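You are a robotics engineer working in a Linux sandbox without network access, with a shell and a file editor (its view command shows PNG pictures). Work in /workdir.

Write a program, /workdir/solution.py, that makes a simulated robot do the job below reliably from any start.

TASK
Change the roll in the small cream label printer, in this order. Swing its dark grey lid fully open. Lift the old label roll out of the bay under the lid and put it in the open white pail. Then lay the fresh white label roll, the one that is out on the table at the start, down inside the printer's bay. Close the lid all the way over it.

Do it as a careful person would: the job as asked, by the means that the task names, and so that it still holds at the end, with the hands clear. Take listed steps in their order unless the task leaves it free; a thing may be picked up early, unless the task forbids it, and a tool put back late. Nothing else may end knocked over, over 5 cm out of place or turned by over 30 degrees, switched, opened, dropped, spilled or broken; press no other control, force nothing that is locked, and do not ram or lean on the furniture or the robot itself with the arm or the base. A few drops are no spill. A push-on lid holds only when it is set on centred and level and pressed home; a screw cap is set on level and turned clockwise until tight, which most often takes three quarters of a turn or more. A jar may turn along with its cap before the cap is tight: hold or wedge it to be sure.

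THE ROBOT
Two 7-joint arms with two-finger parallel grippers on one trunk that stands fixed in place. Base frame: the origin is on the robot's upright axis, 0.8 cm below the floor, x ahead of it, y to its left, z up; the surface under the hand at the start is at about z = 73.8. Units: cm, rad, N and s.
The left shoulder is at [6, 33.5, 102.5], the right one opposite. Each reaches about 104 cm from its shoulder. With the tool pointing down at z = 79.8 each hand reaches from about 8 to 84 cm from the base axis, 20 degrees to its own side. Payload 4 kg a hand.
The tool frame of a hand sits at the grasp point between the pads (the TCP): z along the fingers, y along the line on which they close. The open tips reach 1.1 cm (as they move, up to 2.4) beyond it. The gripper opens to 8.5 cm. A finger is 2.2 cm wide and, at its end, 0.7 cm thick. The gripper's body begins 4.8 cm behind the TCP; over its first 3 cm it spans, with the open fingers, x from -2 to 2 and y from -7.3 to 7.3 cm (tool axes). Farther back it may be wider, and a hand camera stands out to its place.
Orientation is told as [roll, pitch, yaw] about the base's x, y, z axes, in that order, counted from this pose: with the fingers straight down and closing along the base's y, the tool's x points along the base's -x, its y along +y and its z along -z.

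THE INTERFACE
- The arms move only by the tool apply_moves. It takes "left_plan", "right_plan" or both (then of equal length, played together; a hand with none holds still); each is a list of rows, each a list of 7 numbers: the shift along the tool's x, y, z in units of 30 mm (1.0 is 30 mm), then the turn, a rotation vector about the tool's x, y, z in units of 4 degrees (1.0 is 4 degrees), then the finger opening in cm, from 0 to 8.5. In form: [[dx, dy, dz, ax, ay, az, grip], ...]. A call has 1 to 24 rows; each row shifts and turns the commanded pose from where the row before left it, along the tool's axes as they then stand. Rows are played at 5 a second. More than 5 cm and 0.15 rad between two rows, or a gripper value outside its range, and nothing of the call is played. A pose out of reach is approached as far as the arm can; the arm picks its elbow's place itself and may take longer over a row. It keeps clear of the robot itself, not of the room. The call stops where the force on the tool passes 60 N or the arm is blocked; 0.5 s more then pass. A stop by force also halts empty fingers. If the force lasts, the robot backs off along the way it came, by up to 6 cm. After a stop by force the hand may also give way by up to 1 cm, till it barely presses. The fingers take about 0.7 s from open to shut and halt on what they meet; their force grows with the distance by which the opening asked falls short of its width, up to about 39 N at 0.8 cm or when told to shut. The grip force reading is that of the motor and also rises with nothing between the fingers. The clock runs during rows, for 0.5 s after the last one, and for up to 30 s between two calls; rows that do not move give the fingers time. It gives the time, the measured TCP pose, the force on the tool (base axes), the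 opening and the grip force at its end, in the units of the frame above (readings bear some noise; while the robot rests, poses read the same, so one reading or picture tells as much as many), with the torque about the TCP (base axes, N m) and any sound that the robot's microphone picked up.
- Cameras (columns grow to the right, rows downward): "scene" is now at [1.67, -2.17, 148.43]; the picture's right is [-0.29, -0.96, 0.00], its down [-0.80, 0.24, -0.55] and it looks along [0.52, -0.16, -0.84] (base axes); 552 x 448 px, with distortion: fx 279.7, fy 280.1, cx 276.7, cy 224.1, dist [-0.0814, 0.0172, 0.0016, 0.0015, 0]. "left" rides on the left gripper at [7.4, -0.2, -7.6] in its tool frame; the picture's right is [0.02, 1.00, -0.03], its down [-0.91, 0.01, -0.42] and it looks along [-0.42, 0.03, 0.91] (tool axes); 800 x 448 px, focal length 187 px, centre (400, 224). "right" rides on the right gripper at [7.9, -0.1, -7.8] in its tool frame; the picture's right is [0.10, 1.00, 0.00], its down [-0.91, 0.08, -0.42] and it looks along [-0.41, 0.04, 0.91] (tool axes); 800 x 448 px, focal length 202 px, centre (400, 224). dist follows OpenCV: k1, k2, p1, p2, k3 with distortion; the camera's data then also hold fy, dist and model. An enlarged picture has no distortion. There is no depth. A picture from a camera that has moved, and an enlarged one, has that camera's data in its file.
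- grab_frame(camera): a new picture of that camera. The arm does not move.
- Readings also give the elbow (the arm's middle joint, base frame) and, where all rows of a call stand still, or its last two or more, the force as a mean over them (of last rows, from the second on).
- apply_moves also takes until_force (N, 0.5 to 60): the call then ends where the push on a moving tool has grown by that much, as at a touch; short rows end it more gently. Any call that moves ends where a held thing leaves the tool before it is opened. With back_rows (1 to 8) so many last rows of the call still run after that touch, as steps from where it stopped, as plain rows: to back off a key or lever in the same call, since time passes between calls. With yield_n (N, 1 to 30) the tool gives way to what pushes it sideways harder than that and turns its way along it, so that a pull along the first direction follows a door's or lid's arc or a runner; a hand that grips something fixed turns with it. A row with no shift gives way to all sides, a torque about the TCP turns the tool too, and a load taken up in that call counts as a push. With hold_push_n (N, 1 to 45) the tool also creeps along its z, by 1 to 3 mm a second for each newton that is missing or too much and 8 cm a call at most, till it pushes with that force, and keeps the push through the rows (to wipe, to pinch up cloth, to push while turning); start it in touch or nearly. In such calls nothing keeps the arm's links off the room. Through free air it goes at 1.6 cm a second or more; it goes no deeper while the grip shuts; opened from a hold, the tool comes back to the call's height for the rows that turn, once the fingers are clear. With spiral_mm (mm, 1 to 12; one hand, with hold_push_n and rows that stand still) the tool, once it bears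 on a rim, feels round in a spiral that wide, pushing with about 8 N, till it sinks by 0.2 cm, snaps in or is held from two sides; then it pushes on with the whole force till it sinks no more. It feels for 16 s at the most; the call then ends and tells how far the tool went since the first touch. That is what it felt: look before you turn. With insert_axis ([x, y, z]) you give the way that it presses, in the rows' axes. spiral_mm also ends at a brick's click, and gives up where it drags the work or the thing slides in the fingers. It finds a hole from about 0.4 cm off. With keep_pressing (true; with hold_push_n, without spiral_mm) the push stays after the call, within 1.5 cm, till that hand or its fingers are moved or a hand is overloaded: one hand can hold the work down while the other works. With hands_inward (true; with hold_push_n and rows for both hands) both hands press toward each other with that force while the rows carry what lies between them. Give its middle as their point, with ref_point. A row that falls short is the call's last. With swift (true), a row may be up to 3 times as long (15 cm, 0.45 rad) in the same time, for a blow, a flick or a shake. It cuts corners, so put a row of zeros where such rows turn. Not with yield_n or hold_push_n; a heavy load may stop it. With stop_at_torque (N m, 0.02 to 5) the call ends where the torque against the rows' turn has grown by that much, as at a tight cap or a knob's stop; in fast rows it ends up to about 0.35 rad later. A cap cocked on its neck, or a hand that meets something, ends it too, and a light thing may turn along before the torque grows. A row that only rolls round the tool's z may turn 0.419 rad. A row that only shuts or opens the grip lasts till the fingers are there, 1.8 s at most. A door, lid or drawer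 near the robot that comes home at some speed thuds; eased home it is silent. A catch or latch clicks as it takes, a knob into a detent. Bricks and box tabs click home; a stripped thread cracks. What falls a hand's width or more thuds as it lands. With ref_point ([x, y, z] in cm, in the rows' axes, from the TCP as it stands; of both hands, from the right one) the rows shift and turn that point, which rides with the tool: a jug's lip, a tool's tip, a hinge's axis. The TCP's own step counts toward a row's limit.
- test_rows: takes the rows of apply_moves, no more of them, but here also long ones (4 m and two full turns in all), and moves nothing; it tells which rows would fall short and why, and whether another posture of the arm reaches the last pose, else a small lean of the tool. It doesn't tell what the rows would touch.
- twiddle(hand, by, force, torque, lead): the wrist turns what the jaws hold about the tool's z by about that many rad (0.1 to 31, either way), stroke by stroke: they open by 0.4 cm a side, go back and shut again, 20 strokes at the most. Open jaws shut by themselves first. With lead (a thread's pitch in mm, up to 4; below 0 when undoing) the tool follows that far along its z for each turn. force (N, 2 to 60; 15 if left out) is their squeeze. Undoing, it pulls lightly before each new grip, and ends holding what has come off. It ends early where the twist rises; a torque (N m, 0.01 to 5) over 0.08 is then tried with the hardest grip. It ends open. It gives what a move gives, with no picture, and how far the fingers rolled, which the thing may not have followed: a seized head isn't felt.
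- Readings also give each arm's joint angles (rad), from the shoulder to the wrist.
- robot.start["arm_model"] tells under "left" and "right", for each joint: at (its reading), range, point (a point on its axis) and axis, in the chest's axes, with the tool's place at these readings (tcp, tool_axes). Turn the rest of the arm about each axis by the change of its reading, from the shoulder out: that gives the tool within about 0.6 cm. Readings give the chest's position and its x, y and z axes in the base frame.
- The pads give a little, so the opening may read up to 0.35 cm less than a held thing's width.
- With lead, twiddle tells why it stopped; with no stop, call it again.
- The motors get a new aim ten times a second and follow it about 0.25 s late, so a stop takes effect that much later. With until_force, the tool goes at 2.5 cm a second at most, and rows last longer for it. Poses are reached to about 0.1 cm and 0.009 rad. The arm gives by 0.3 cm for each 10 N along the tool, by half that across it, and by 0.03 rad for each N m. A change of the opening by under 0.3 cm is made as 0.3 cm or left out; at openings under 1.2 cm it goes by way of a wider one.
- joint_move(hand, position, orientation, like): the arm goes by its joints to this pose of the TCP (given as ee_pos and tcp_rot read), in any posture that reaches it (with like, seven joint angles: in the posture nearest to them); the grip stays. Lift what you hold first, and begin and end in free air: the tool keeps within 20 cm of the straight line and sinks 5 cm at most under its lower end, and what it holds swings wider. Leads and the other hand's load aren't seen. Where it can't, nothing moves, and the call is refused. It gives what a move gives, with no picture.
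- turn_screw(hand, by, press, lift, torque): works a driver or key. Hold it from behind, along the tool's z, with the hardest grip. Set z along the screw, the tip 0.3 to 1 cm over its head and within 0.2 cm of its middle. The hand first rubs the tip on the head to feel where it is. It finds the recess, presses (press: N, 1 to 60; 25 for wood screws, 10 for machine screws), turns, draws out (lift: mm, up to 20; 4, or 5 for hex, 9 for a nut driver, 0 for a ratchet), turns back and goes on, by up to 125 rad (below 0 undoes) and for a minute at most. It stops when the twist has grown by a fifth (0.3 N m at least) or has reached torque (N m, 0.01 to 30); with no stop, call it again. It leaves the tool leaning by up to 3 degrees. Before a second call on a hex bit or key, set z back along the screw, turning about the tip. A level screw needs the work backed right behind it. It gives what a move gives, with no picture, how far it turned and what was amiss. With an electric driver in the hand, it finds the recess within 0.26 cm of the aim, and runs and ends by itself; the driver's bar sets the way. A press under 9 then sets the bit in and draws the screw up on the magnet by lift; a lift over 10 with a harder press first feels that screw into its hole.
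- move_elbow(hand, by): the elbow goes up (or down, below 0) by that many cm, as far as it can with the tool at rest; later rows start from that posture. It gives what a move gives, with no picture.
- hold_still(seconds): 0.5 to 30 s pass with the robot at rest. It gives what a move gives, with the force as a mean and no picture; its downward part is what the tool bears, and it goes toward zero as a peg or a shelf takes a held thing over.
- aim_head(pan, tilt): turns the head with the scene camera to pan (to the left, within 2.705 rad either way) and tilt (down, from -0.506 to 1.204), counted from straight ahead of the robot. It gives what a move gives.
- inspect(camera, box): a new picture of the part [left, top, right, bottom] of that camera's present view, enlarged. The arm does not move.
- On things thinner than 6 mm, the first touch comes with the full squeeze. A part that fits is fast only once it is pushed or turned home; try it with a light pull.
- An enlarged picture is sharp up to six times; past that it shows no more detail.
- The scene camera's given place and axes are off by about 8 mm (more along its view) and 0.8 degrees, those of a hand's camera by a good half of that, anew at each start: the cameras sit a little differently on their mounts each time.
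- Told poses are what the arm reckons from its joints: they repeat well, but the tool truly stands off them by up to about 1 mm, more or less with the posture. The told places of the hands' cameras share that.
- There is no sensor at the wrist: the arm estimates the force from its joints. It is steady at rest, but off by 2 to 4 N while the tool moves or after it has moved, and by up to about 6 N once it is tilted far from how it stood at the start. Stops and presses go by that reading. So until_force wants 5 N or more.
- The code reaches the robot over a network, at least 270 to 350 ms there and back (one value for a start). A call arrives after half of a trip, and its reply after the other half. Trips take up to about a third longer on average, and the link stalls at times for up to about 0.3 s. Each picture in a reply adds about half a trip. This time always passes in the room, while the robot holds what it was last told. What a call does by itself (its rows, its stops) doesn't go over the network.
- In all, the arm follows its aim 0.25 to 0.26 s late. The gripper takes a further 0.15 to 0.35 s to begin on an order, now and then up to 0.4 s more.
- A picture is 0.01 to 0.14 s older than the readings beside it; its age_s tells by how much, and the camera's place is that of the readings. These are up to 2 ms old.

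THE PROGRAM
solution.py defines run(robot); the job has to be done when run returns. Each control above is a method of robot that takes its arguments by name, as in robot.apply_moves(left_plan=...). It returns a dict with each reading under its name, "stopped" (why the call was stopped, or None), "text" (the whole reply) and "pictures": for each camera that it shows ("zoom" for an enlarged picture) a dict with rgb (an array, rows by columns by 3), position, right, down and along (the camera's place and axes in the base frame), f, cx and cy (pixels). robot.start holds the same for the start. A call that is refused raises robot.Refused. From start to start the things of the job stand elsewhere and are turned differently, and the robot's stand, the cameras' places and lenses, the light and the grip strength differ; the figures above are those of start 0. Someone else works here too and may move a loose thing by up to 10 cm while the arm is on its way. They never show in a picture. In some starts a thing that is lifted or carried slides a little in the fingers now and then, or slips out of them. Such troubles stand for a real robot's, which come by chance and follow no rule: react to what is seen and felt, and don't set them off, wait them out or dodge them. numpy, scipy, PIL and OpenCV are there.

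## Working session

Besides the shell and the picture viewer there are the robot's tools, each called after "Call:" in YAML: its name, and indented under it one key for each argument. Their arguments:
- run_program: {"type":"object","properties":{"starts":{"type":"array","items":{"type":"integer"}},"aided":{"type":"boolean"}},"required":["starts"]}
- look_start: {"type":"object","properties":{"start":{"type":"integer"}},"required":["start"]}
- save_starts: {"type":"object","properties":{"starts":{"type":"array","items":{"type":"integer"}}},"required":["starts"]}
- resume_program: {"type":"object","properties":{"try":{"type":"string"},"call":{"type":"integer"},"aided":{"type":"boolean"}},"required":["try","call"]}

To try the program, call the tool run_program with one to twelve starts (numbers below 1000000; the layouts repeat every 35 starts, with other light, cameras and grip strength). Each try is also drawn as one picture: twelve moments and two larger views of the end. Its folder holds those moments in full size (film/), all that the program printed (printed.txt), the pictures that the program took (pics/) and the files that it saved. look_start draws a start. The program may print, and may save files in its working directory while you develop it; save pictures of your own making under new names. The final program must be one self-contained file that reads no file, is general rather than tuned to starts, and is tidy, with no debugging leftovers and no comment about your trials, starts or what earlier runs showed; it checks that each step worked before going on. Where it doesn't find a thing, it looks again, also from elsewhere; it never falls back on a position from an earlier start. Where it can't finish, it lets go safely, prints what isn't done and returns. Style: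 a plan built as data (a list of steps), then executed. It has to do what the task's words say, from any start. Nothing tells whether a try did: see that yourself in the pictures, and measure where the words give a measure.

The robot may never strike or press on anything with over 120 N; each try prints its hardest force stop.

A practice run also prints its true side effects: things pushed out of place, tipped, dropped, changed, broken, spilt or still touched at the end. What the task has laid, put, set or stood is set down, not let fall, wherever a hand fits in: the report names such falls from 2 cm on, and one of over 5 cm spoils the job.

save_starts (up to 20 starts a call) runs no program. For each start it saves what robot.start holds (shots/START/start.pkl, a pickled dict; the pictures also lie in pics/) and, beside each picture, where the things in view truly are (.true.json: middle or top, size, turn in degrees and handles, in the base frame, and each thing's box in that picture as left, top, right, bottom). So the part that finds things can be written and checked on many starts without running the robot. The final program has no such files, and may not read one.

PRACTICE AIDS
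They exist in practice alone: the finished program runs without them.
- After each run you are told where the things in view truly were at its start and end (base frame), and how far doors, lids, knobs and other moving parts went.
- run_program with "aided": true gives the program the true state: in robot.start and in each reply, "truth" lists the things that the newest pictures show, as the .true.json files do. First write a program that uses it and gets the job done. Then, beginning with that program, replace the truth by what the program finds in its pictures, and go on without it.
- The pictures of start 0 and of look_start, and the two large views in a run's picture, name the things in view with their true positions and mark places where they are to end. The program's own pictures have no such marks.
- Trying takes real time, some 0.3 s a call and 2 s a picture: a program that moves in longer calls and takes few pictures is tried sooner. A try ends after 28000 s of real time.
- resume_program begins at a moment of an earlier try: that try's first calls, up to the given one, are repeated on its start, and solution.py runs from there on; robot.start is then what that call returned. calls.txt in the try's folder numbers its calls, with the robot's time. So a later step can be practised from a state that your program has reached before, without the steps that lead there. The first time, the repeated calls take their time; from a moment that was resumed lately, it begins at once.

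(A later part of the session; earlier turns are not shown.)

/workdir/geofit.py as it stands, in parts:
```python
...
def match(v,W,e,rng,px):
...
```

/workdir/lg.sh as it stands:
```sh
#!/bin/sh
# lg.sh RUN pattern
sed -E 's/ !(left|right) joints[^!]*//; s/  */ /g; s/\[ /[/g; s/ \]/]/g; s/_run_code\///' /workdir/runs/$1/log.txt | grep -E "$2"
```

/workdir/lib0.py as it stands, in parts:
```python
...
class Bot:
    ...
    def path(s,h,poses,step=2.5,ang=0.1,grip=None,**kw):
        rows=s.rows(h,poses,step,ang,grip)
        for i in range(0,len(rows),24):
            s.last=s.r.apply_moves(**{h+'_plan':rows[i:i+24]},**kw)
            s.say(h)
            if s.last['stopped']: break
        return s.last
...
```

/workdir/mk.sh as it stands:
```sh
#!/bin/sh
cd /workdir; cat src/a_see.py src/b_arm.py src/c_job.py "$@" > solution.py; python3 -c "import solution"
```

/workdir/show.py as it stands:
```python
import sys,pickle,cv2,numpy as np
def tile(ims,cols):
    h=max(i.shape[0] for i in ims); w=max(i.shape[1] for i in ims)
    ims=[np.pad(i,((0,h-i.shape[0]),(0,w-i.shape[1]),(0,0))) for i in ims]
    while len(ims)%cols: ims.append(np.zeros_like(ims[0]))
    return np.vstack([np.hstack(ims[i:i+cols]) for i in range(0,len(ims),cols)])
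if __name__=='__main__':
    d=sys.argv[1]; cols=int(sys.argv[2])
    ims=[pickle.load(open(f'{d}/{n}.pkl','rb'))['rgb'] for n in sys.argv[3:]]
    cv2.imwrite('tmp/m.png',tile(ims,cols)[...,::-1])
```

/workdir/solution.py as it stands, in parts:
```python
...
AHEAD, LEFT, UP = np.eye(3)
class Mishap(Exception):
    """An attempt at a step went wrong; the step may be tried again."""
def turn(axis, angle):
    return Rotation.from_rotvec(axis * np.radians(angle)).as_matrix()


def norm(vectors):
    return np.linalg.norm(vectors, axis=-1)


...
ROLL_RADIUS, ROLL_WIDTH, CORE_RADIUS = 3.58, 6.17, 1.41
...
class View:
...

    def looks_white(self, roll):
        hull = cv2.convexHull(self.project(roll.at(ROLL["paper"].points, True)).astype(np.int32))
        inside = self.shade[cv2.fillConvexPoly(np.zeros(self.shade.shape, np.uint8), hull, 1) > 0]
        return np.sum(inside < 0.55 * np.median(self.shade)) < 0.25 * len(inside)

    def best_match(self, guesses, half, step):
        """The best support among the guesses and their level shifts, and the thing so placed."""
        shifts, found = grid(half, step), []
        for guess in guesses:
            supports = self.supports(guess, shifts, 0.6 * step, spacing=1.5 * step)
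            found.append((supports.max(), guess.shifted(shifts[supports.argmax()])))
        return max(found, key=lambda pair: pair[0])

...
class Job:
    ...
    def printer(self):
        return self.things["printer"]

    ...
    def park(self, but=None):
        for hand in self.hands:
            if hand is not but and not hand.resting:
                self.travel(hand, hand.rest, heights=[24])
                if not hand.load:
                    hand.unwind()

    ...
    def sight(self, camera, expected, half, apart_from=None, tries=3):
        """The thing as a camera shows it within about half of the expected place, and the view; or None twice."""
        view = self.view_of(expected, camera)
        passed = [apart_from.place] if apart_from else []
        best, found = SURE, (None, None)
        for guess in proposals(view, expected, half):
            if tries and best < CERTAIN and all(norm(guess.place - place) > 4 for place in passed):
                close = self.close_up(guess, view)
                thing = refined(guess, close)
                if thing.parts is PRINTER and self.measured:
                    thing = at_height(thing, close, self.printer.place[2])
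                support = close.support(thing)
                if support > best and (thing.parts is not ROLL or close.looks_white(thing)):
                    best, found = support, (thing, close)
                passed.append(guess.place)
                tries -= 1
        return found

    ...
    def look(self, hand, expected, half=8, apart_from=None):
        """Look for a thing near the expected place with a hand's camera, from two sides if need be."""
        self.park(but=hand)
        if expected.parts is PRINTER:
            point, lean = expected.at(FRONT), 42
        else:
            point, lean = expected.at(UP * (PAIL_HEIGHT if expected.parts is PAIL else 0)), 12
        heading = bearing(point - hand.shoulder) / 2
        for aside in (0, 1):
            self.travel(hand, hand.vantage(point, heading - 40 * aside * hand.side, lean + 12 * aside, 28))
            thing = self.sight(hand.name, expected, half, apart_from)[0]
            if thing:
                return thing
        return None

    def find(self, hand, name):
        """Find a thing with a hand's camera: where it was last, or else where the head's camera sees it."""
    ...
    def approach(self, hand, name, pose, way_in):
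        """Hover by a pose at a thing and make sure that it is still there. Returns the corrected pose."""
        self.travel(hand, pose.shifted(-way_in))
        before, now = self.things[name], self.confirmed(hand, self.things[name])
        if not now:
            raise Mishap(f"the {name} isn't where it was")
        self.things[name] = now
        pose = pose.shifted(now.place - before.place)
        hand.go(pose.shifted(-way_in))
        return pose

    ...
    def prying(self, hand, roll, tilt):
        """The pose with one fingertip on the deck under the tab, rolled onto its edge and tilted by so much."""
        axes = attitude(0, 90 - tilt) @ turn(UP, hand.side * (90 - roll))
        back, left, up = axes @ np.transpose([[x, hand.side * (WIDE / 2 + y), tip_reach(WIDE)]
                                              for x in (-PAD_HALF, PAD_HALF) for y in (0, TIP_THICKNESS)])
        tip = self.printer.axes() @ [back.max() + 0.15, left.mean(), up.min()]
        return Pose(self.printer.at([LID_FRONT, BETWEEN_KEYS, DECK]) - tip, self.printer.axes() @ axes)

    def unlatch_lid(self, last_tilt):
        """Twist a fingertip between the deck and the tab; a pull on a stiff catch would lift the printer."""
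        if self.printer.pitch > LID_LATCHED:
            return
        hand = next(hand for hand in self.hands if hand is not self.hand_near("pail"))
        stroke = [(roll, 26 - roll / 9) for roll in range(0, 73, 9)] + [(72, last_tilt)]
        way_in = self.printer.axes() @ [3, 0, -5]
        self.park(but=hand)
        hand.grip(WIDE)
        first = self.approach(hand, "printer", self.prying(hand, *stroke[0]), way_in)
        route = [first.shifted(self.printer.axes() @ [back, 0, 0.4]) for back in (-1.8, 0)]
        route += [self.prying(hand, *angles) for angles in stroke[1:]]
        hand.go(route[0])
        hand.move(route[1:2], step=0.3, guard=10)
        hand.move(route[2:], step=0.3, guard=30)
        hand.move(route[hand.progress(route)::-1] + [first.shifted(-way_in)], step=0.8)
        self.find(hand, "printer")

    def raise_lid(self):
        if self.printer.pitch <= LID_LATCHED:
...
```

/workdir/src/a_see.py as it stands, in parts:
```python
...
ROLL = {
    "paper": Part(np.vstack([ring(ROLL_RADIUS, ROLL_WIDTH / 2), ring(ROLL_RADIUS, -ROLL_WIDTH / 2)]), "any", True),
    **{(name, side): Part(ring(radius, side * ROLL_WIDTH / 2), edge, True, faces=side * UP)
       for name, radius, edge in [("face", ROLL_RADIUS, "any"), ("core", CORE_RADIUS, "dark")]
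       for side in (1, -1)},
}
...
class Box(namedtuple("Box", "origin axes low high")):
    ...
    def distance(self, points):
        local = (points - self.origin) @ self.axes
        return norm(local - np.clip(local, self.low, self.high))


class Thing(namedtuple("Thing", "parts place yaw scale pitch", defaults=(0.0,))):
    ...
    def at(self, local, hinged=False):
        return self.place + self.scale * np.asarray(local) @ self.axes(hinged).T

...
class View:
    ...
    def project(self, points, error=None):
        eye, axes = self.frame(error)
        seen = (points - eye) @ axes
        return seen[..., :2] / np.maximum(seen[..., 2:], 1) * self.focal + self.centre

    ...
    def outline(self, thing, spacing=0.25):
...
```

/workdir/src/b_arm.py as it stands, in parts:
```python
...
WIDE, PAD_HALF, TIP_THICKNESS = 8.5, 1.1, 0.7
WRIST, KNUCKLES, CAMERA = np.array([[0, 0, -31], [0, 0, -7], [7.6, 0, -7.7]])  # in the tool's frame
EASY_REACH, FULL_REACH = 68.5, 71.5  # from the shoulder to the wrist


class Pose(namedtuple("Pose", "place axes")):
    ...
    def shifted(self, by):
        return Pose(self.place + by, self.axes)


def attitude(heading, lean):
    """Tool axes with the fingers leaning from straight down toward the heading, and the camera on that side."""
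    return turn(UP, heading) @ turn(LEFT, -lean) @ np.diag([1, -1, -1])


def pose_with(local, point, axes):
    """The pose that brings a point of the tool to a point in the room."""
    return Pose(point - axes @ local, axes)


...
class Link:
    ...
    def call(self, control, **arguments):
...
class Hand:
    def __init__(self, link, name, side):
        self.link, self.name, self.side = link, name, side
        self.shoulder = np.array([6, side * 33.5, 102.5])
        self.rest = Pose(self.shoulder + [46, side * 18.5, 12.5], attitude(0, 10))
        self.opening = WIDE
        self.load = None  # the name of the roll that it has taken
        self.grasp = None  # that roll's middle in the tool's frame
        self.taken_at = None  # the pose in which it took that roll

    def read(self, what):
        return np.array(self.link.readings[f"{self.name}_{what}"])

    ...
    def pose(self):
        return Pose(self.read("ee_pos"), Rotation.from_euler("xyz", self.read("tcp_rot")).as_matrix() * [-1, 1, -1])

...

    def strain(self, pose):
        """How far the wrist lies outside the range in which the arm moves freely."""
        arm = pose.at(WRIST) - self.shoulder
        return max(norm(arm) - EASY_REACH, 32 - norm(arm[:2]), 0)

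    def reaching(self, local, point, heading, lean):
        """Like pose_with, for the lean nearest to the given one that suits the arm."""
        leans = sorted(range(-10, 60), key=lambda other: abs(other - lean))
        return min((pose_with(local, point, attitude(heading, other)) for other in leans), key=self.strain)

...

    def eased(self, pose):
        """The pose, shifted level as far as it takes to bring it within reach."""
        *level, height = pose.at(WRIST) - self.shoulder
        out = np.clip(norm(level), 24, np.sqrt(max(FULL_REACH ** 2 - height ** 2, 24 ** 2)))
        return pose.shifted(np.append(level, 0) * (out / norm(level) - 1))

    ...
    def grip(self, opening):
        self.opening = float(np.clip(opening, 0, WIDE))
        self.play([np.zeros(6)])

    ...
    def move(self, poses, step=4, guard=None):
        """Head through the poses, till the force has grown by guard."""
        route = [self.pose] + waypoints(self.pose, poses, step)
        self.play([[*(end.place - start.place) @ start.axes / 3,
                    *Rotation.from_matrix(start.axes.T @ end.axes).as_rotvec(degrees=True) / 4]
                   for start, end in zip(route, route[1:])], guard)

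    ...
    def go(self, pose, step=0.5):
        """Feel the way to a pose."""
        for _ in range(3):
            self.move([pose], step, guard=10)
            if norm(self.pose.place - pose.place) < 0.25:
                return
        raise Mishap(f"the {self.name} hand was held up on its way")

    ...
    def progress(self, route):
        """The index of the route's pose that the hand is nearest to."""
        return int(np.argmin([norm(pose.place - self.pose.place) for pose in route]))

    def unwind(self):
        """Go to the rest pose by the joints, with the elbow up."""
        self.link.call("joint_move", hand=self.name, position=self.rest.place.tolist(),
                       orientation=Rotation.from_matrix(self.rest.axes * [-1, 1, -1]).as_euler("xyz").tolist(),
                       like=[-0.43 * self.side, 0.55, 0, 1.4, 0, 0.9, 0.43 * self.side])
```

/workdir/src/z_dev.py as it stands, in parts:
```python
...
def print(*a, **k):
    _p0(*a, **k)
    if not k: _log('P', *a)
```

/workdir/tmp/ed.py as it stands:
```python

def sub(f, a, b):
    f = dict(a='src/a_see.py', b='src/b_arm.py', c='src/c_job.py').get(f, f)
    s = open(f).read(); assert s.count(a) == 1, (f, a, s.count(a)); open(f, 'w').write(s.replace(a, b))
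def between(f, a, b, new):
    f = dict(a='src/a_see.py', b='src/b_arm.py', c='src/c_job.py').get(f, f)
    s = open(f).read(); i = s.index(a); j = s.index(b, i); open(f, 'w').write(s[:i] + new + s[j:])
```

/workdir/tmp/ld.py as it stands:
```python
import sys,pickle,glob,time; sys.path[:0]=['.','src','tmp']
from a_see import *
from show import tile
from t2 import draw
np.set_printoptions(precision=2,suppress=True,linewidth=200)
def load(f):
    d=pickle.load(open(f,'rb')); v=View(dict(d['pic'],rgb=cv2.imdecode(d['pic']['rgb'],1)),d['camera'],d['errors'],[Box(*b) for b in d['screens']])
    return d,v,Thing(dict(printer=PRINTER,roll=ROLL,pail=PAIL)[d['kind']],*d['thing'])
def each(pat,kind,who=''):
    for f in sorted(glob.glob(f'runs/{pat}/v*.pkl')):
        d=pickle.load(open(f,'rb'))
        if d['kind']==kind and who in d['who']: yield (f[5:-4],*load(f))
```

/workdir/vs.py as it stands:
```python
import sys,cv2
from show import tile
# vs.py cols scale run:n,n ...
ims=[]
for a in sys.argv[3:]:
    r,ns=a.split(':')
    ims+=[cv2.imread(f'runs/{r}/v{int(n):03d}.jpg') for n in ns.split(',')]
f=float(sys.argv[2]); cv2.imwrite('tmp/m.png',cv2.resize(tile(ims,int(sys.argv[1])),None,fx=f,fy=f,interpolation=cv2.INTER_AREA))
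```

```bash
cd /workdir && ./lg.sh 019_start46 ' (V|P) ' | grep -E 'roll|P ' | cut -c1-150 | sed -n 1,50p
```

```text
86 V 21 spot/sweep/sight scene roll sup 0.19 [89.9 10.4 84.1] yaw 83.4 s 1.070 p 90.0
86 V 22 spot/sweep/sight scene roll sup 0.56 [69. 9.4 84.8] yaw -0.0 s 1.070 p 90.0
86 V 23 spot/sweep/sight scene roll sup 0.22 [68.5 14.7 84.9] yaw 274.3 s 1.070 p 90.0
86 V 24 spot/sweep/sight scene roll sup 0.89 [43.2 37.8 84.8] yaw 0.1 s 1.070 p 0.0
179 P Trying to swing the lid fully open: it doesn't look done.
205 V 39 find/look/sight right roll sup 0.96 [77.6 12. 86.6] yaw 90.2 s 1.070 p 90.0
210 V 40 take/approach/confirmed right roll sup 0.88 [77.7 12. 86.7] yaw 90.0 s 1.070 p 90.0
210 V 41 take/approach/confirmed right roll sup 0.88 [77.7 12. 86.7] yaw 90.0 s 1.070 p 90.0
227 V 44 set_in_pail/regauge/confirmed right roll sup 0.95 [33.5 -34.8 102.5] yaw -91.7 s 1.070 p 90.0
227 V 45 set_in_pail/regauge/confirmed right roll sup 0.95 [33.5 -34.8 102.5] yaw -91.8 s 1.070 p 90.0
227 V 46 set_in_pail/regauge/confirmed right roll sup 0.62 [33.2 -34.6 101.7] yaw -91.6 s 1.070 p 90.0
227 V 47 set_in_pail/regauge/confirmed right roll sup 0.54 [32.9 -34.3 100.9] yaw -92.1 s 1.070 p 90.0
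227 V 48 set_in_pail/regauge/confirmed right roll sup 0.57 [32.8 -34.2 100.3] yaw -91.5 s 1.070 p 90.0
227 V 49 set_in_pail/regauge/confirmed right roll sup 0.95 [33.5 -34.8 102.5] yaw -91.7 s 1.070 p 90.0
254 V 51 seen_in/look/sight right roll sup 0.89 [33.7 -34.8 85.6] yaw 88.4 s 1.070 p 90.0
258 V 52 seen_in/look/sight right roll sup 0.83 [33.7 -34.8 85.6] yaw 88.4 s 1.070 p 90.0
258 P Trying to put the old roll in the pail: it doesn't look done.
266 V 54 seen_in/look/sight right roll sup 0.90 [33.7 -34.8 85.6] yaw 88.4 s 1.070 p 90.0
270 V 55 seen_in/look/sight right roll sup 0.85 [33.7 -34.7 85.6] yaw 88.4 s 1.070 p 90.0
277 V 57 find/look/sight right roll sup 0.87 [33.7 -34.8 85.6] yaw -91.6 s 1.070 p 90.0
277 V 58 find/look/sight right roll sup 0.49 [35.7 -38.7 85.] yaw -24.2 s 1.070 p 90.0
277 V 59 find/look/sight right roll sup 0.42 [35.1 -35.1 86.5] yaw 170.9 s 1.070 p 90.0
283 V 60 find/look/sight right roll sup 0.82 [33.7 -34.8 85.6] yaw -91.5 s 1.070 p 90.0
283 V 61 find/look/sight right roll sup 0.42 [34.2 -30.5 86.1] yaw 53.7 s 1.070 p 90.0
283 V 62 find/look/sight right roll sup 0.42 [26. -29.6 84.7] yaw 110.3 s 1.070 p 90.0
292 V 63 <genexpr>/sweep/sight scene roll sup 0.38 [70.1 9.1 85.] yaw -79.7 s 1.070 p 0.0
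292 V 64 <genexpr>/sweep/sight scene roll sup 0.01 [84. 14.2 84.9] yaw 89.3 s 1.070 p 90.0
292 V 65 <genexpr>/sweep/sight scene roll sup 0.31 [81.9 13.1 87.] yaw 80.8 s 1.070 p 90.0
292 V 66 <genexpr>/sweep/sight scene roll sup 0.20 [68.4 14.3 85.] yaw 80.7 s 1.070 p 90.0
292 V 67 <genexpr>/sweep/sight scene roll sup 0.52 [48.8 -18.8 88.7] yaw 90.3 s 1.070 p 90.0
292 V 68 <genexpr>/sweep/sight scene roll sup 0.44 [43.5 -38. 83.6] yaw 78.1 s 1.070 p 90.0
305 V 69 <genexpr>/sweep/sight scene roll sup 0.73 [70.9 9.3 85.] yaw -96.4 s 1.070 p 0.0
305 V 70 <genexpr>/sweep/sight scene roll sup 0.34 [83.8 14.2 85.] yaw 96.3 s 1.070 p 90.0
305 V 71 <genexpr>/sweep/sight scene roll sup 0.23 [82.3 12.9 86.4] yaw 78.1 s 1.070 p 90.0
305 V 72 <genexpr>/sweep/sight scene roll sup 0.19 [67.9 13.2 85.] yaw -57.1 s 1.070 p 90.0
305 V 73 <genexpr>/sweep/sight scene roll sup 0.55 [58.6 12.7 87.2] yaw -87.4 s 1.070 p 90.0
305 V 74 <genexpr>/sweep/sight scene roll sup 0.42 [39.7 38.6 82.5] yaw 41.3 s 1.070 p 90.0
322 V 75 find/look/sight right roll sup 0.19 [69.2 12.5 85.] yaw -0.1 s 1.070 p 0.0
322 V 76 find/look/sight right roll sup 0.24 [67.7 11.9 84.9] yaw -26.7 s 1.070 p 90.0
322 V 77 find/look/sight right roll sup 0.56 [65.3 12. 85.] yaw 82.6 s 1.070 p 90.0
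327 V 78 find/look/sight right roll sup 0.36 [71.8 10.7 85.3] yaw 52.9 s 1.070 p 90.0
327 V 79 find/look/sight right roll sup 0.48 [65.7 9.5 86.6] yaw 1.2 s 1.070 p 90.0
327 V 80 find/look/sight right roll sup 0.18 [69.2 12.7 85.] yaw 1.5 s 1.070 p 0.0
338 V 81 <genexpr>/sweep/sight scene roll sup 0.23 [68.3 14.2 84.5] yaw 83.3 s 1.070 p 90.0
338 V 82 <genexpr>/sweep/sight scene roll sup 0.09 [73.8 11.7 84.9] yaw 53.2 s 1.070 p 90.0
338 V 83 <genexpr>/sweep/sight scene roll sup 0.28 [84.8 10.2 84.5] yaw 83.8 s 1.070 p 90.0
338 V 84 <genexpr>/sweep/sight scene roll sup 0.48 [52.1 -19.7 83.8] yaw -88.1 s 1.070 p 90.0
338 V 85 <genexpr>/sweep/sight scene roll sup 0.47 [60.6 12.9 85.] yaw 97.6 s 1.070 p 90.0
338 V 86 <genexpr>/sweep/sight scene roll sup 0.25 [80.1 12.3 86.2] yaw 142.0 s 1.070 p 90.0
354 V 87 find/look/sight right roll sup 0.60 [81. 10.1 85.5] yaw 268.7 s 1.070 p 90.0
```

```bash
cd /workdir && ./lg.sh 019_start46 ' (V|P) ' | grep -E 'roll|P ' | awk '$2=="P" || ($8>0.62 && $3>62)' | cut -c1-150 | head -40; ./lg.sh 019_start46 '.' | awk '$1>=120 && $1<=200' | cut -c1-150
```

```text
179 P Trying to swing the lid fully open: it doesn't look done.
258 P Trying to put the old roll in the pail: it doesn't look done.
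305 V 69 <genexpr>/sweep/sight scene roll sup 0.73 [70.9 9.3 85.] yaw -96.4 s 1.070 p 0.0
360 V 90 find/look/sight right roll sup 0.68 [80.9 10.8 86.4] yaw 180.4 s 1.070 p 90.0
360 V 91 find/look/sight right roll sup 0.63 [69.4 9.5 86.3] yaw 198.0 s 1.070 p 90.0
360 P Trying to put the old roll in the pail: the old roll is nowhere to be seen.
371 V 94 seen_in/look/sight right roll sup 0.89 [33.7 -34.8 85.6] yaw 88.5 s 1.070 p 90.0
375 V 95 seen_in/look/sight right roll sup 0.83 [33.7 -34.7 85.6] yaw 88.4 s 1.070 p 90.0
382 V 97 find/look/sight right roll sup 0.88 [33.7 -34.8 85.6] yaw -91.6 s 1.070 p 90.0
388 V 100 find/look/sight right roll sup 0.81 [33.7 -34.8 85.6] yaw -91.5 s 1.070 p 90.0
410 V 109 <genexpr>/sweep/sight scene roll sup 0.67 [71. 9.4 84.9] yaw -12.0 s 1.070 p 0.0
426 V 116 find/look/sight right roll sup 0.65 [64.5 12.8 82.] yaw 262.8 s 1.070 p 90.0
432 V 118 find/look/sight right roll sup 0.82 [69.3 9.3 86.] yaw -2.6 s 1.070 p 0.0
439 P Trying to put the old roll in the pail: the old roll isn't where it was.
449 V 124 seen_in/look/sight right roll sup 0.89 [33.7 -34.8 85.6] yaw 88.4 s 1.070 p 90.0
453 V 125 seen_in/look/sight right roll sup 0.82 [33.7 -34.8 85.6] yaw 88.4 s 1.070 p 90.0
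462 V 128 find/look/sight right roll sup 0.64 [65.1 12.2 85.] yaw 264.2 s 1.070 p 90.0
467 V 130 find/look/sight right roll sup 0.86 [70. 9.1 85.9] yaw 90.0 s 1.070 p 90.0
473 P Trying to put the old roll in the pail: the old roll isn't where it was.
482 V 134 seen_in/look/sight right roll sup 0.89 [33.7 -34.8 85.6] yaw 88.4 s 1.070 p 90.0
486 V 135 seen_in/look/sight right roll sup 0.83 [33.7 -34.8 85.6] yaw 88.4 s 1.070 p 90.0
495 V 138 find/look/sight right roll sup 0.70 [68.8 9.4 85.8] yaw 180.4 s 1.070 p 90.0
509 P Trying to put the old roll in the pail: the right hand was held up on its way.
520 P Not done: put the old roll in the pail; lay the fresh roll in the bay; close the lid; take the hands away
125 M unlatch_lid l [70.8 12.5 97.4] F [4 -1 -2] w 8.52 0 q [0.6 0.6 0.1 1.9 2.3 0.6 -1.2]
126 M unlatch_lid l [70.3 12.4 99.7] F [2 -1 -2] w 8.52 0 q [0.6 0.6 0.2 1.9 2.3 0.5 -1.1]
130 M find/look/travel l [61.6 14.3 105.6] F [3 0 0] w 8.52 0 q [0.3 0.3 -0.1 1.8 0.5 0.4 -0.7]
130 V 28 find/look/sight left printer sup 0.85 [84.3 12. 90.] yaw 0.1 s 1.070 p 3.2
133 M raise_lid/swing/grip l [61.6 14.4 105.6] F [3 0 0] w 5.73 0 q [0.3 0.3 -0.1 1.8 0.5 0.4 -0.7]
135 M swing/approach/travel l [67.2 12. 100.1] F [0 0 -1] w 5.73 0 q [0.3 0.6 -0.1 1.4 0.4 0.8 -0.7]
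135 V 29 swing/approach/confirmed left printer sup 0.86 [84.3 12. 90.] yaw 0.1 s 1.070 p 3.2
135 V 30 swing/approach/confirmed left printer sup 0.86 [84.3 12. 90.] yaw 0.1 s 1.070 p 3.2
137 M swing/approach/go l [67. 12. 100.1] F [0 0 0] w 5.73 0 q [0.3 0.5 -0.1 1.4 0.4 0.8 -0.7]
141 M raise_lid/swing/go l [70.1 12. 94.1] F [0 0 2] w 5.73 0 q [0.3 0.7 -0.1 1.4 0.4 0.7 -0.7]
142 M swing/seize/grip l [70.1 12. 94.2] F [0 0 1] w 4.23 53 q [0.3 0.7 -0.1 1.4 0.4 0.7 -0.7]
147 M raise_lid/swing l [77. 12. 103.1] F [-3 -3 -1] w 4.23 53 q [0.3 0.7 -0.1 1. 0.4 0.9 -0.5]
149 M raise_lid/swing/grip l [77.1 12.1 102.9] F [2 -1 0] w 5.67 0 q [0.3 0.7 -0.1 1. 0.4 0.9 -0.5]
151 M raise_lid/swing/nudge l [74.1 12.1 108.9] F [1 0 -2] w 5.67 0 q [0.3 0.6 -0.1 1. 0.4 1. -0.5]
153 M find/look/travel l [61.3 14.2 105.5] F [2 0 1] w 5.67 0 q [0.4 0.3 -0.1 1.8 0.5 0.4 -0.7]
153 V 31 find/look/sight left printer sup 0.94 [84.3 12. 90.] yaw 0.0 s 1.070 p 54.8
155 M raise_lid/swing/grip l [61.3 14.2 105.5] F [2 0 0] w 5.67 0 q [0.4 0.3 -0.1 1.8 0.5 0.4 -0.7]
158 M swing/approach/travel l [75.3 12. 109.7] F [2 0 -1] w 5.67 0 q [0.3 0.6 -0.1 0.9 0.3 1. -0.5]
158 V 32 swing/approach/confirmed left printer sup 0.90 [84.3 12. 90.] yaw 0.0 s 1.070 p 54.8
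158 V 33 swing/approach/confirmed left printer sup 0.90 [84.3 12. 90.] yaw 0.0 s 1.070 p 54.8
159 M swing/approach/go l [75.3 12. 109.7] F [1 0 0] w 5.67 0 q [0.3 0.6 -0.1 1. 0.3 1. -0.5]
163 M raise_lid/swing/go l [78.3 12. 103.6] F [1 -1 1] w 5.67 0 q [0.3 0.7 -0.1 1. 0.4 0.9 -0.5]
165 M swing/seize/grip l [78.2 12.1 103.6] F [1 2 0] w 4.23 53 q [0.3 0.7 -0.1 1. 0.4 0.9 -0.5]
170 M raise_lid/swing l [88.9 12.1 103.6] F [-7 -1 -1] w 4.23 53 q [0.3 0.9 -0.1 0.8 0.4 0.7 -0.5]
171 M raise_lid/swing/grip l [89.2 12.1 103.4] F [0 1 0] w 5.67 0 q [0.3 0.9 -0.1 0.8 0.4 0.7 -0.5]
173 M raise_lid/swing/nudge l [86.2 12. 109.4] F [2 0 -1] w 5.67 0 q [0.3 0.8 -0.1 0.8 0.4 0.8 -0.5]
176 M find/look/travel l [61.4 14.4 105.7] F [3 1 -1] w 5.67 0 q [0.4 0.3 -0.1 1.8 0.5 0.4 -0.6]
176 V 34 find/look/sight left printer sup 0.80 [84.8 12.1 90.] yaw 0.2 s 1.070 p 104.9
179 M find/look/travel l [61.8 14.2 105.6] F [1 0 -1] w 5.67 0 q [0.4 0.3 -0. 1.8 0.5 0.4 -0.6]
179 V 35 find/look/sight left printer sup 0.72 [84.8 12. 90.] yaw -0.0 s 1.070 p 91.4
179 P Trying to swing the lid fully open: it doesn't look done.
182 M back_off/nudge l [61.8 14.2 110.6] F [2 0 -2] w 5.67 0 q [0.3 0.2 -0.1 1.7 0.4 0.6 -0.5]
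184 M find/look/travel l [62. 14.1 105.6] F [2 1 1] w 5.67 0 q [0.4 0.3 -0. 1.8 0.5 0.4 -0.6]
184 V 36 find/look/sight left printer sup 0.58 [84.7 11.8 90.] yaw -0.7 s 1.070 p 1.2
188 M find/look/travel l [65. 24.8 102.3] F [2 0 1] w 5.67 0 q [-1. 0.9 -1.4 1.7 0.4 0.4 0.6]
188 V 37 find/look/sight left printer sup 0.83 [84.7 12.1 90.] yaw 0.2 s 1.070 p 105.8
193 M look/park/travel l [51.9 52. 114.9] F [2 -1 1] w 5.67 0 q [-1. 0.5 -1. 1.1 0.4 1.6 0.1]
196 M look/park/unwind l [52. 52. 115.] F [0 0 0] w 5.67 0 q [-0.6 0.3 -0.2 1.1 0. 1.5 0.4]
199 M find/look/travel r [34.2 -35. 115.4] F [0 1 3] w 8.52 0 q [-0.2 0. -0.1 1.5 0. 1.7 0.]
199 V 38 find/look/sight right pail sup 0.96 [33.3 -34.8 81.2] yaw 0.0 s 1.070 p 0.0
```

```bash
cd /workdir && python3 vs.py 3 0.55 019_start46:51,69,90,118,130,138
```

```text
(no output)
```

View /workdir/tmp/m.png

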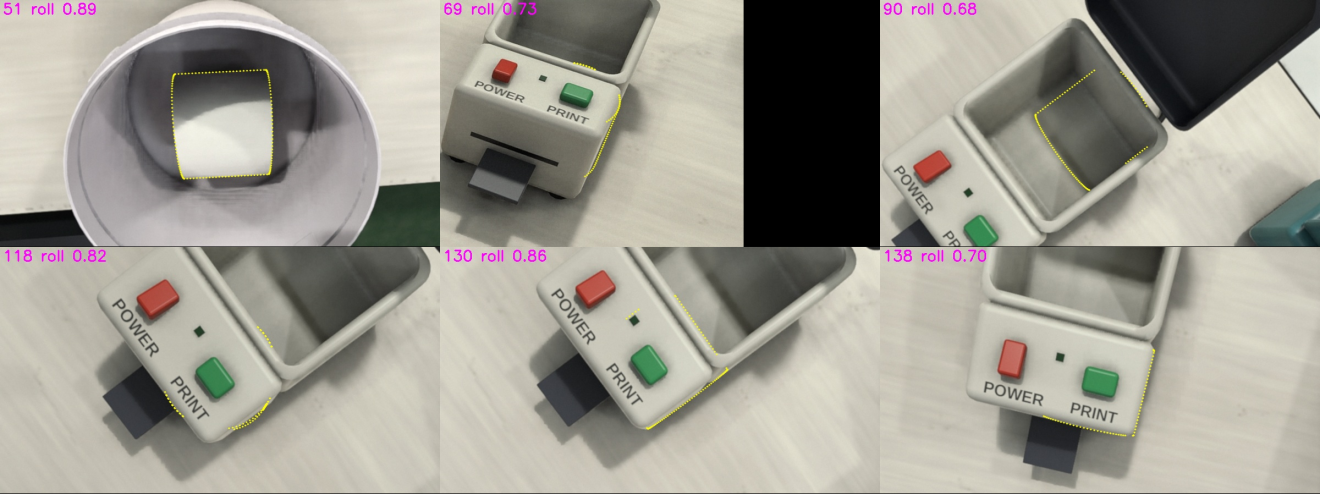

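```bash
cd /workdir && cat > tmp/t8.py <<'E'
from ld import *
rows=[]
for pat in ('017*','018*','019*'):
  for f,d,v,t in each(pat,'roll','sight'):
    if d['sup']<0.55: continue
    hull = cv2.convexHull(v.project(t.at(ROLL["paper"].points, True)).astype(np.int32))
    inside = v.shade[cv2.fillConvexPoly(np.zeros(v.shade.shape, np.uint8), hull, 1) > 0]
    if not len(inside): continue
    m=np.median(v.shade[v.shade>5]); 
    gap=min(b.distance(t.place) for b in v.screens[14:])
    rows.append((d['sup'],f,d['who'][-20:],d['camera'],np.percentile(inside,[25,50,75,90])/m,gap,len(v.outline(t).local)/4))
T=[r for r in rows if r[0]>0.8]
print(len(T),'sup>.8 lowest p75:')
for r in sorted(T,key=lambda r:r[4][2])[:12]: print('%.2f'%r[0],*r[1:5],'gap %.1f len %.0f'%r[5:])
print('others')
for r in sorted(rows,key=lambda r:-r[0]):
    if r[0]<=0.8: print('%.2f'%r[0],*r[1:5],'gap %.1f len %.0f'%r[5:])
print(sorted(round(r[6]) for r in T)[:12], sorted(round(r[5],1) for r in T)[:12])
E
cd tmp && cd .. && PYTHONPATH=tmp python3 tmp/t8.py
```

```text
Traceback (most recent call last):
  File "/workdir/tmp/t8.py", line 1, in <module>
    from ld import *
  File "/workdir/tmp/ld.py", line 2, in <module>
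    from a_see import *
  File "/workdir/src/a_see.py", line 11, in <module>
    import cv2
ModuleNotFoundError: No module named 'cv2'
```

```bash
cd /workdir && python3 tmp/t8.py
```

```text
88 sup>.8 lowest p75:
0.82 019_start46/v118 find/look/sight right [0.86 1.   1.03 1.06] gap 0.0 len 22
0.86 019_start46/v130 find/look/sight right [0.84 0.99 1.03 1.06] gap 0.0 len 20
0.91 018_start16/v019 spot/sweep/sight scene [0.67 1.04 1.06 1.07] gap 22.1 len 64
0.93 019_start40/v020 spot/sweep/sight scene [0.67 0.86 1.07 1.08] gap 23.5 len 61
0.98 018_start16/v036 find/look/sight left [1.06 1.07 1.08 1.09] gap 22.3 len 64
0.99 019_start40/v044 find/look/sight left [1.08 1.09 1.09 1.1 ] gap 23.8 len 50
0.93 019_start40/v047 find/look/sight left [0.98 1.08 1.1  1.1 ] gap 23.6 len 32
0.87 019_start44/v028 spot/sweep/sight scene [0.71 1.02 1.1  1.11] gap 33.0 len 71
0.89 019_start46/v024 spot/sweep/sight scene [0.64 0.82 1.1  1.12] gap 29.5 len 71
0.94 018_start16/v038 find/look/sight left [1.02 1.08 1.1  1.11] gap 22.4 len 32
0.99 019_start60/v046 find/look/sight left [1.08 1.1  1.1  1.11] gap 27.8 len 58
0.91 019_start41/v021 spot/sweep/sight scene [0.71 0.83 1.11 1.11] gap 15.5 len 62
others
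0.78 019_start41/v043 seen_in/look/sight right [1.06 1.31 1.35 1.41] gap 26.9 len 31
0.75 018_start16/v043 in_bay/seen_in/sight left [0.74 1.04 1.1  1.11] gap 4.4 len 32
0.73 019_start46/v069 genexpr>/sweep/sight scene [0.55 0.65 1.11 1.14] gap 0.0 len 18
0.70 019_start46/v138 find/look/sight right [0.89 1.02 1.05 1.07] gap 0.0 len 16
0.68 019_start46/v090 find/look/sight right [0.43 0.49 0.57 0.6 ] gap 2.8 len 24
0.67 019_start46/v109 genexpr>/sweep/sight scene [0.57 0.66 1.13 1.17] gap 0.0 len 16
0.66 018_start4/v038 n_pail/seen_in/sight right [0.74 1.23 1.28 1.33] gap 36.8 len 34
0.65 019_start46/v116 find/look/sight right [0.33 0.59 0.97 1.02] gap 1.2 len 19
0.64 019_start46/v128 find/look/sight right [0.34 0.58 0.95 1.01] gap 0.6 len 19
0.64 018_start4/v032 n_pail/seen_in/sight right [0.77 1.24 1.29 1.33] gap 37.3 len 34
0.63 019_start46/v091 find/look/sight right [0.81 0.99 1.02 1.04] gap 0.0 len 19
0.62 018_start4/v034 n_pail/seen_in/sight right [0.77 1.24 1.29 1.33] gap 37.3 len 34
0.61 019_start46/v139 find/look/sight right [0.34 0.59 0.96 1.01] gap 0.6 len 19
0.60 019_start46/v087 find/look/sight right [0.32 0.42 0.49 0.54] gap 2.6 len 26
0.58 019_start46/v110 genexpr>/sweep/sight scene [0.48 0.55 0.6  0.65] gap 3.0 len 33
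0.56 019_start46/v077 find/look/sight right [0.35 0.62 0.97 1.02] gap 0.4 len 17
0.56 019_start46/v022 spot/sweep/sight scene [0.55 0.66 0.98 1.19] gap 0.0 len 12
0.55 019_start46/v073 genexpr>/sweep/sight scene [0.32 0.5  0.6  0.71] gap 7.0 len 37
0.55 018_start16/v018 spot/sweep/sight scene [0.67 0.72 0.78 1.09] gap 26.1 len 34
[20, 22, 30, 30, 30, 31, 31, 31, 31, 31, 31, 32] [np.float64(0.0), np.float64(0.0), np.float64(4.0), np.float64(4.0), np.float64(4.1), np.float64(4.1), np.float64(4.2), np.float64(4.3), np.float64(4.3), np.float64(4.3), np.float64(4.3), np.float64(4.4)]
```

```bash
cd /workdir && cat > tmp/e1.py <<'E'
import sys; sys.path.insert(0,'tmp')
from ed import *
between('a','    def looks_white(self, roll):','    def best_match(','''    def may_show(self, roll):
        """Whether there is room for a roll at its place, and something white."""
        hull = cv2.convexHull(self.project(roll.at(ROLL["paper"].points, True)).astype(np.int32))
        inside = self.shade[cv2.fillConvexPoly(np.zeros(self.shade.shape, np.uint8), hull, 1) > 0]
        white = np.sum(inside > 0.72 * np.median(self.shade)) > 0.15 * len(inside)
        return white and all(box.distance(roll.place) > 0.4 * ROLL_WIDTH for box in self.screens)

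''')
sub('c','close.looks_white(thing)','close.may_show(thing)')

sub('b','''EASY_REACH, FULL_REACH = 68.5, 71.5  # from the shoulder to the wrist
''','''EASY_REACH, FULL_REACH = 68.5, 71.5  # from the shoulder to the wrist
REST_ANGLES = np.array([-0.4, 0.3, 0, 1.12, 0, 1.55, 0.4])  # rad; out to the side, with the elbow up
''')
sub('b','''        self.rest = Pose(self.shoulder + [46, side * 18.5, 12.5], attitude(0, 10))
''','''        self.rest = self.pose_at(REST_ANGLES)
''')
sub('b','''    def strain(self, pose):''','''    def pose_at(self, angles):
        """The tool's pose at these joint angles."""
        model = self.link.readings["arm_model"][self.name]
        place, axes = np.array(model["tcp"]), np.transpose(model["tool_axes"])
        for point, axis, change in list(zip(model["point"], model["axis"], angles - model["at"]))[::-1]:
            spin = turn(np.array(axis), np.degrees(change))
            place, axes = point + spin @ (place - point), spin @ axes
        return Pose(place + self.link.readings["chest position"], axes)

    def strain(self, pose):''')
between('b','    def reaching(self','    def eased(','''    def reaching(self, local, point, heading, lean, flattest=59):
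        """Like pose_with, for the lean nearest to the given one that suits the arm."""
        leans = sorted(range(-10, flattest + 1), key=lambda other: abs(other - lean))
        return min((pose_with(local, point, attitude(heading, other)) for other in leans), key=self.strain)

    def vantage(self, point, heading, lean, distance):
        """A pose from which the hand's camera sees a point past the fingers and their load."""
        sight = turn(LEFT, 3) @ UP * (distance + 8) if self.load else turn(LEFT, -12) @ UP * distance
        return self.reaching(CAMERA + sight, point, heading, lean, flattest=44)

''')
s=open('src/b_arm.py').read(); i=s.index('    def unwind(self):')
s=s[:i]+'''    def unwind(self):
        """Go to the rest pose by the joints, in stages that keep the tool near a straight line."""
        angles = self.read("joint angles")
        stages = int(max(abs(angles - REST_ANGLES)[:-1]) / 1.2) + 1
        for like in np.linspace(angles, REST_ANGLES, stages + 1)[1:]:
            place, axes = self.pose_at(like)
            self.link.call("joint_move", hand=self.name, position=place.tolist(), like=like.tolist(),
                           orientation=Rotation.from_matrix(axes * [-1, 1, -1]).as_euler("xyz").tolist())
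'''
open('src/b_arm.py','w').write(s)

sub('c','''        if not now:
            raise Mishap(f"the {name} isn't where it was")''','''        if not now or norm(now.place - before.place) > 0.9:
            raise Mishap(f"the {name} isn't where it was")''')
between('c','''        self.park(but=hand)
        hand.grip(WIDE)
        first = self.approach''','''        self.find(hand, "printer")

    def raise_lid''','''        first, *twist = [self.prying(hand, *angles) for angles in stroke]
        route = [first.shifted(self.printer.axes() @ [back, 0, 0.4]) for back in (-1.8, 0)] + twist
        self.park(but=hand)
        hand.grip(WIDE)
        self.approach(hand, "printer", first, way_in)
        hand.go(route[0])
        hand.move(route[1:2], step=0.3, guard=10)
        hand.move(twist, step=0.3, guard=30)
        hand.move(route[hand.progress(route)::-1] + [first.shifted(-way_in)], step=0.8)
''')
E
python3 tmp/e1.py && ./mk.sh && python3 - <<'E'
import pickle,numpy as np
from solution import *
np.set_printoptions(precision=2,suppress=True)
class R: pass
for n in (0,1,5):
    r=R(); r.start=pickle.load(open(f'shots/{n}/start.pkl','rb'))
    j=Job(r)
    for h in j.hands:
        p=h.pose_at(h.read('joint angles')); print(n,h.name,h.rest.place,h.rest.axes.T.ravel(),p.place-h.pose.place,abs(p.axes-h.pose.axes).max(), h.read('joint angles'))
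print(attitude(0,10).T.ravel())
E
grep -h "approach/confirmed" runs/019*/log.txt | wc -l
```

```text
0 left [ 50.97  51.88 116.9 ] [ 0.99 -0.01  0.16  0.01 -1.   -0.07  0.16  0.07 -0.99] [ 0.02  0.05 -0.03] 0.0009969186782257846 [ 0.    0.14 -0.38  1.33  0.05  1.67  2.77]
0 right [ 50.98 -51.89 116.91] [ 0.99  0.01  0.16 -0.01 -1.    0.07  0.16 -0.07 -0.99] [-0.   -0.05 -0.01] 0.0011118210660275058 [ 0.59  0.11 -0.01  1.3   0.    1.73  2.54]
1 left [ 50.99  51.9  116.89] [ 0.99 -0.01  0.16  0.01 -1.   -0.07  0.16  0.07 -0.99] [ 0.   -0.    0.01] 0.0015494157861373373 [ 0.44  0.16 -0.24  1.36  0.04  1.62  2.46]
1 right [ 51.   -51.86 116.9 ] [ 0.99  0.01  0.16 -0.01 -1.    0.07  0.16 -0.07 -0.99] [-0.04 -0.   -0.03] 0.0013598639559243208 [ 0.19  0.07 -0.41  1.4   0.03  1.67  2.55]
5 left [ 51.01  51.89 116.91] [ 0.99 -0.01  0.16  0.01 -1.   -0.07  0.16  0.07 -0.99] [-0.03 -0.02 -0.03] 0.0006073528169249634 [ 2.2  -0.65  1.11  1.57  0.6   1.84  2.14]
5 right [ 51.   -51.87 116.9 ] [ 0.99  0.01  0.16 -0.01 -1.    0.07  0.16 -0.07 -0.99] [ 0.05 -0.01 -0.  ] 0.0017828428445051231 [ 0.7   0.21  0.02  1.3  -0.    1.63  2.46]
[ 0.98  0.    0.17  0.   -1.    0.    0.17  0.   -0.98]
146
```

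```bash
cd /workdir && cat > tmp/e2.py <<'E'
s=open('src/b_arm.py').read(); i=s.index('    def unwind(self):')
s=s[:i]+'''    def bend(self, angles):
        place, axes = self.pose_at(angles)
        self.link.call("joint_move", hand=self.name, position=place.tolist(), like=angles.tolist(),
                       orientation=Rotation.from_matrix(axes * [-1, 1, -1]).as_euler("xyz").tolist())

    def unwind(self):
        """Go to the rest pose by the joints: at once, or else in stages."""
        try:
            self.bend(REST_ANGLES)
        except Mishap:
            for angles in np.linspace(self.read("joint angles"), REST_ANGLES, 5)[1:]:
                self.bend(angles)
'''
open('src/b_arm.py','w').write(s)
E
python3 tmp/e2.py && ./mk.sh src/z_dev.py && python3 - <<'E'
import re,glob,numpy as np,collections
D=collections.defaultdict(list)
for f in sorted(glob.glob('runs/01[89]*/log.txt')):
    last={}
    for l in open(f):
        m=re.match(r'\d+ V (\d+) (\S+) (\w+) (\w+) sup (\S+) \[(.*?)\]',l)
        if m and float(m[5])>.5:
            p=np.array(m[6].split(),float)
            if 'approach' in m[2] and m[4] in last: D[m[2]].append((round(float(np.linalg.norm(p-last[m[4]])),2),f[5:-8],m[1]))
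            last[m[4]]=p
for k,v in D.items(): print(k,sorted(v)[::-1][:3])
E
```

```text
unlatch_lid/approach/confirmed [(0.42, '019_start46', '26'), (0.2, '018_start7', '18'), (0.2, '018_start4', '18')]
swing/approach/confirmed [(1.1, '019_start44', '97'), (1.1, '019_start44', '109'), (1.1, '019_start44', '103')]
take/approach/confirmed [(4.58, '019_start46', '140'), (0.55, '019_start62', '54'), (0.2, '019_start62', '37')]
set_in_pail/approach/confirmed [(0.71, '018_start14', '31'), (0.22, '019_start41', '34'), (0.22, '019_start35', '35')]
tip_over/approach/confirmed [(0.24, '019_start60', '47'), (0.22, '018_start7', '34'), (0.22, '018_start4', '41')]
lay_in_bay/approach/confirmed [(0.1, '019_start62', '59'), (0.1, '019_start60', '52'), (0.1, '019_start40', '50')]
press_lid_home/approach/confirmed [(0.2, '018_start7', '45'), (0.1, '019_start62', '75'), (0.1, '019_start40', '66')]
```

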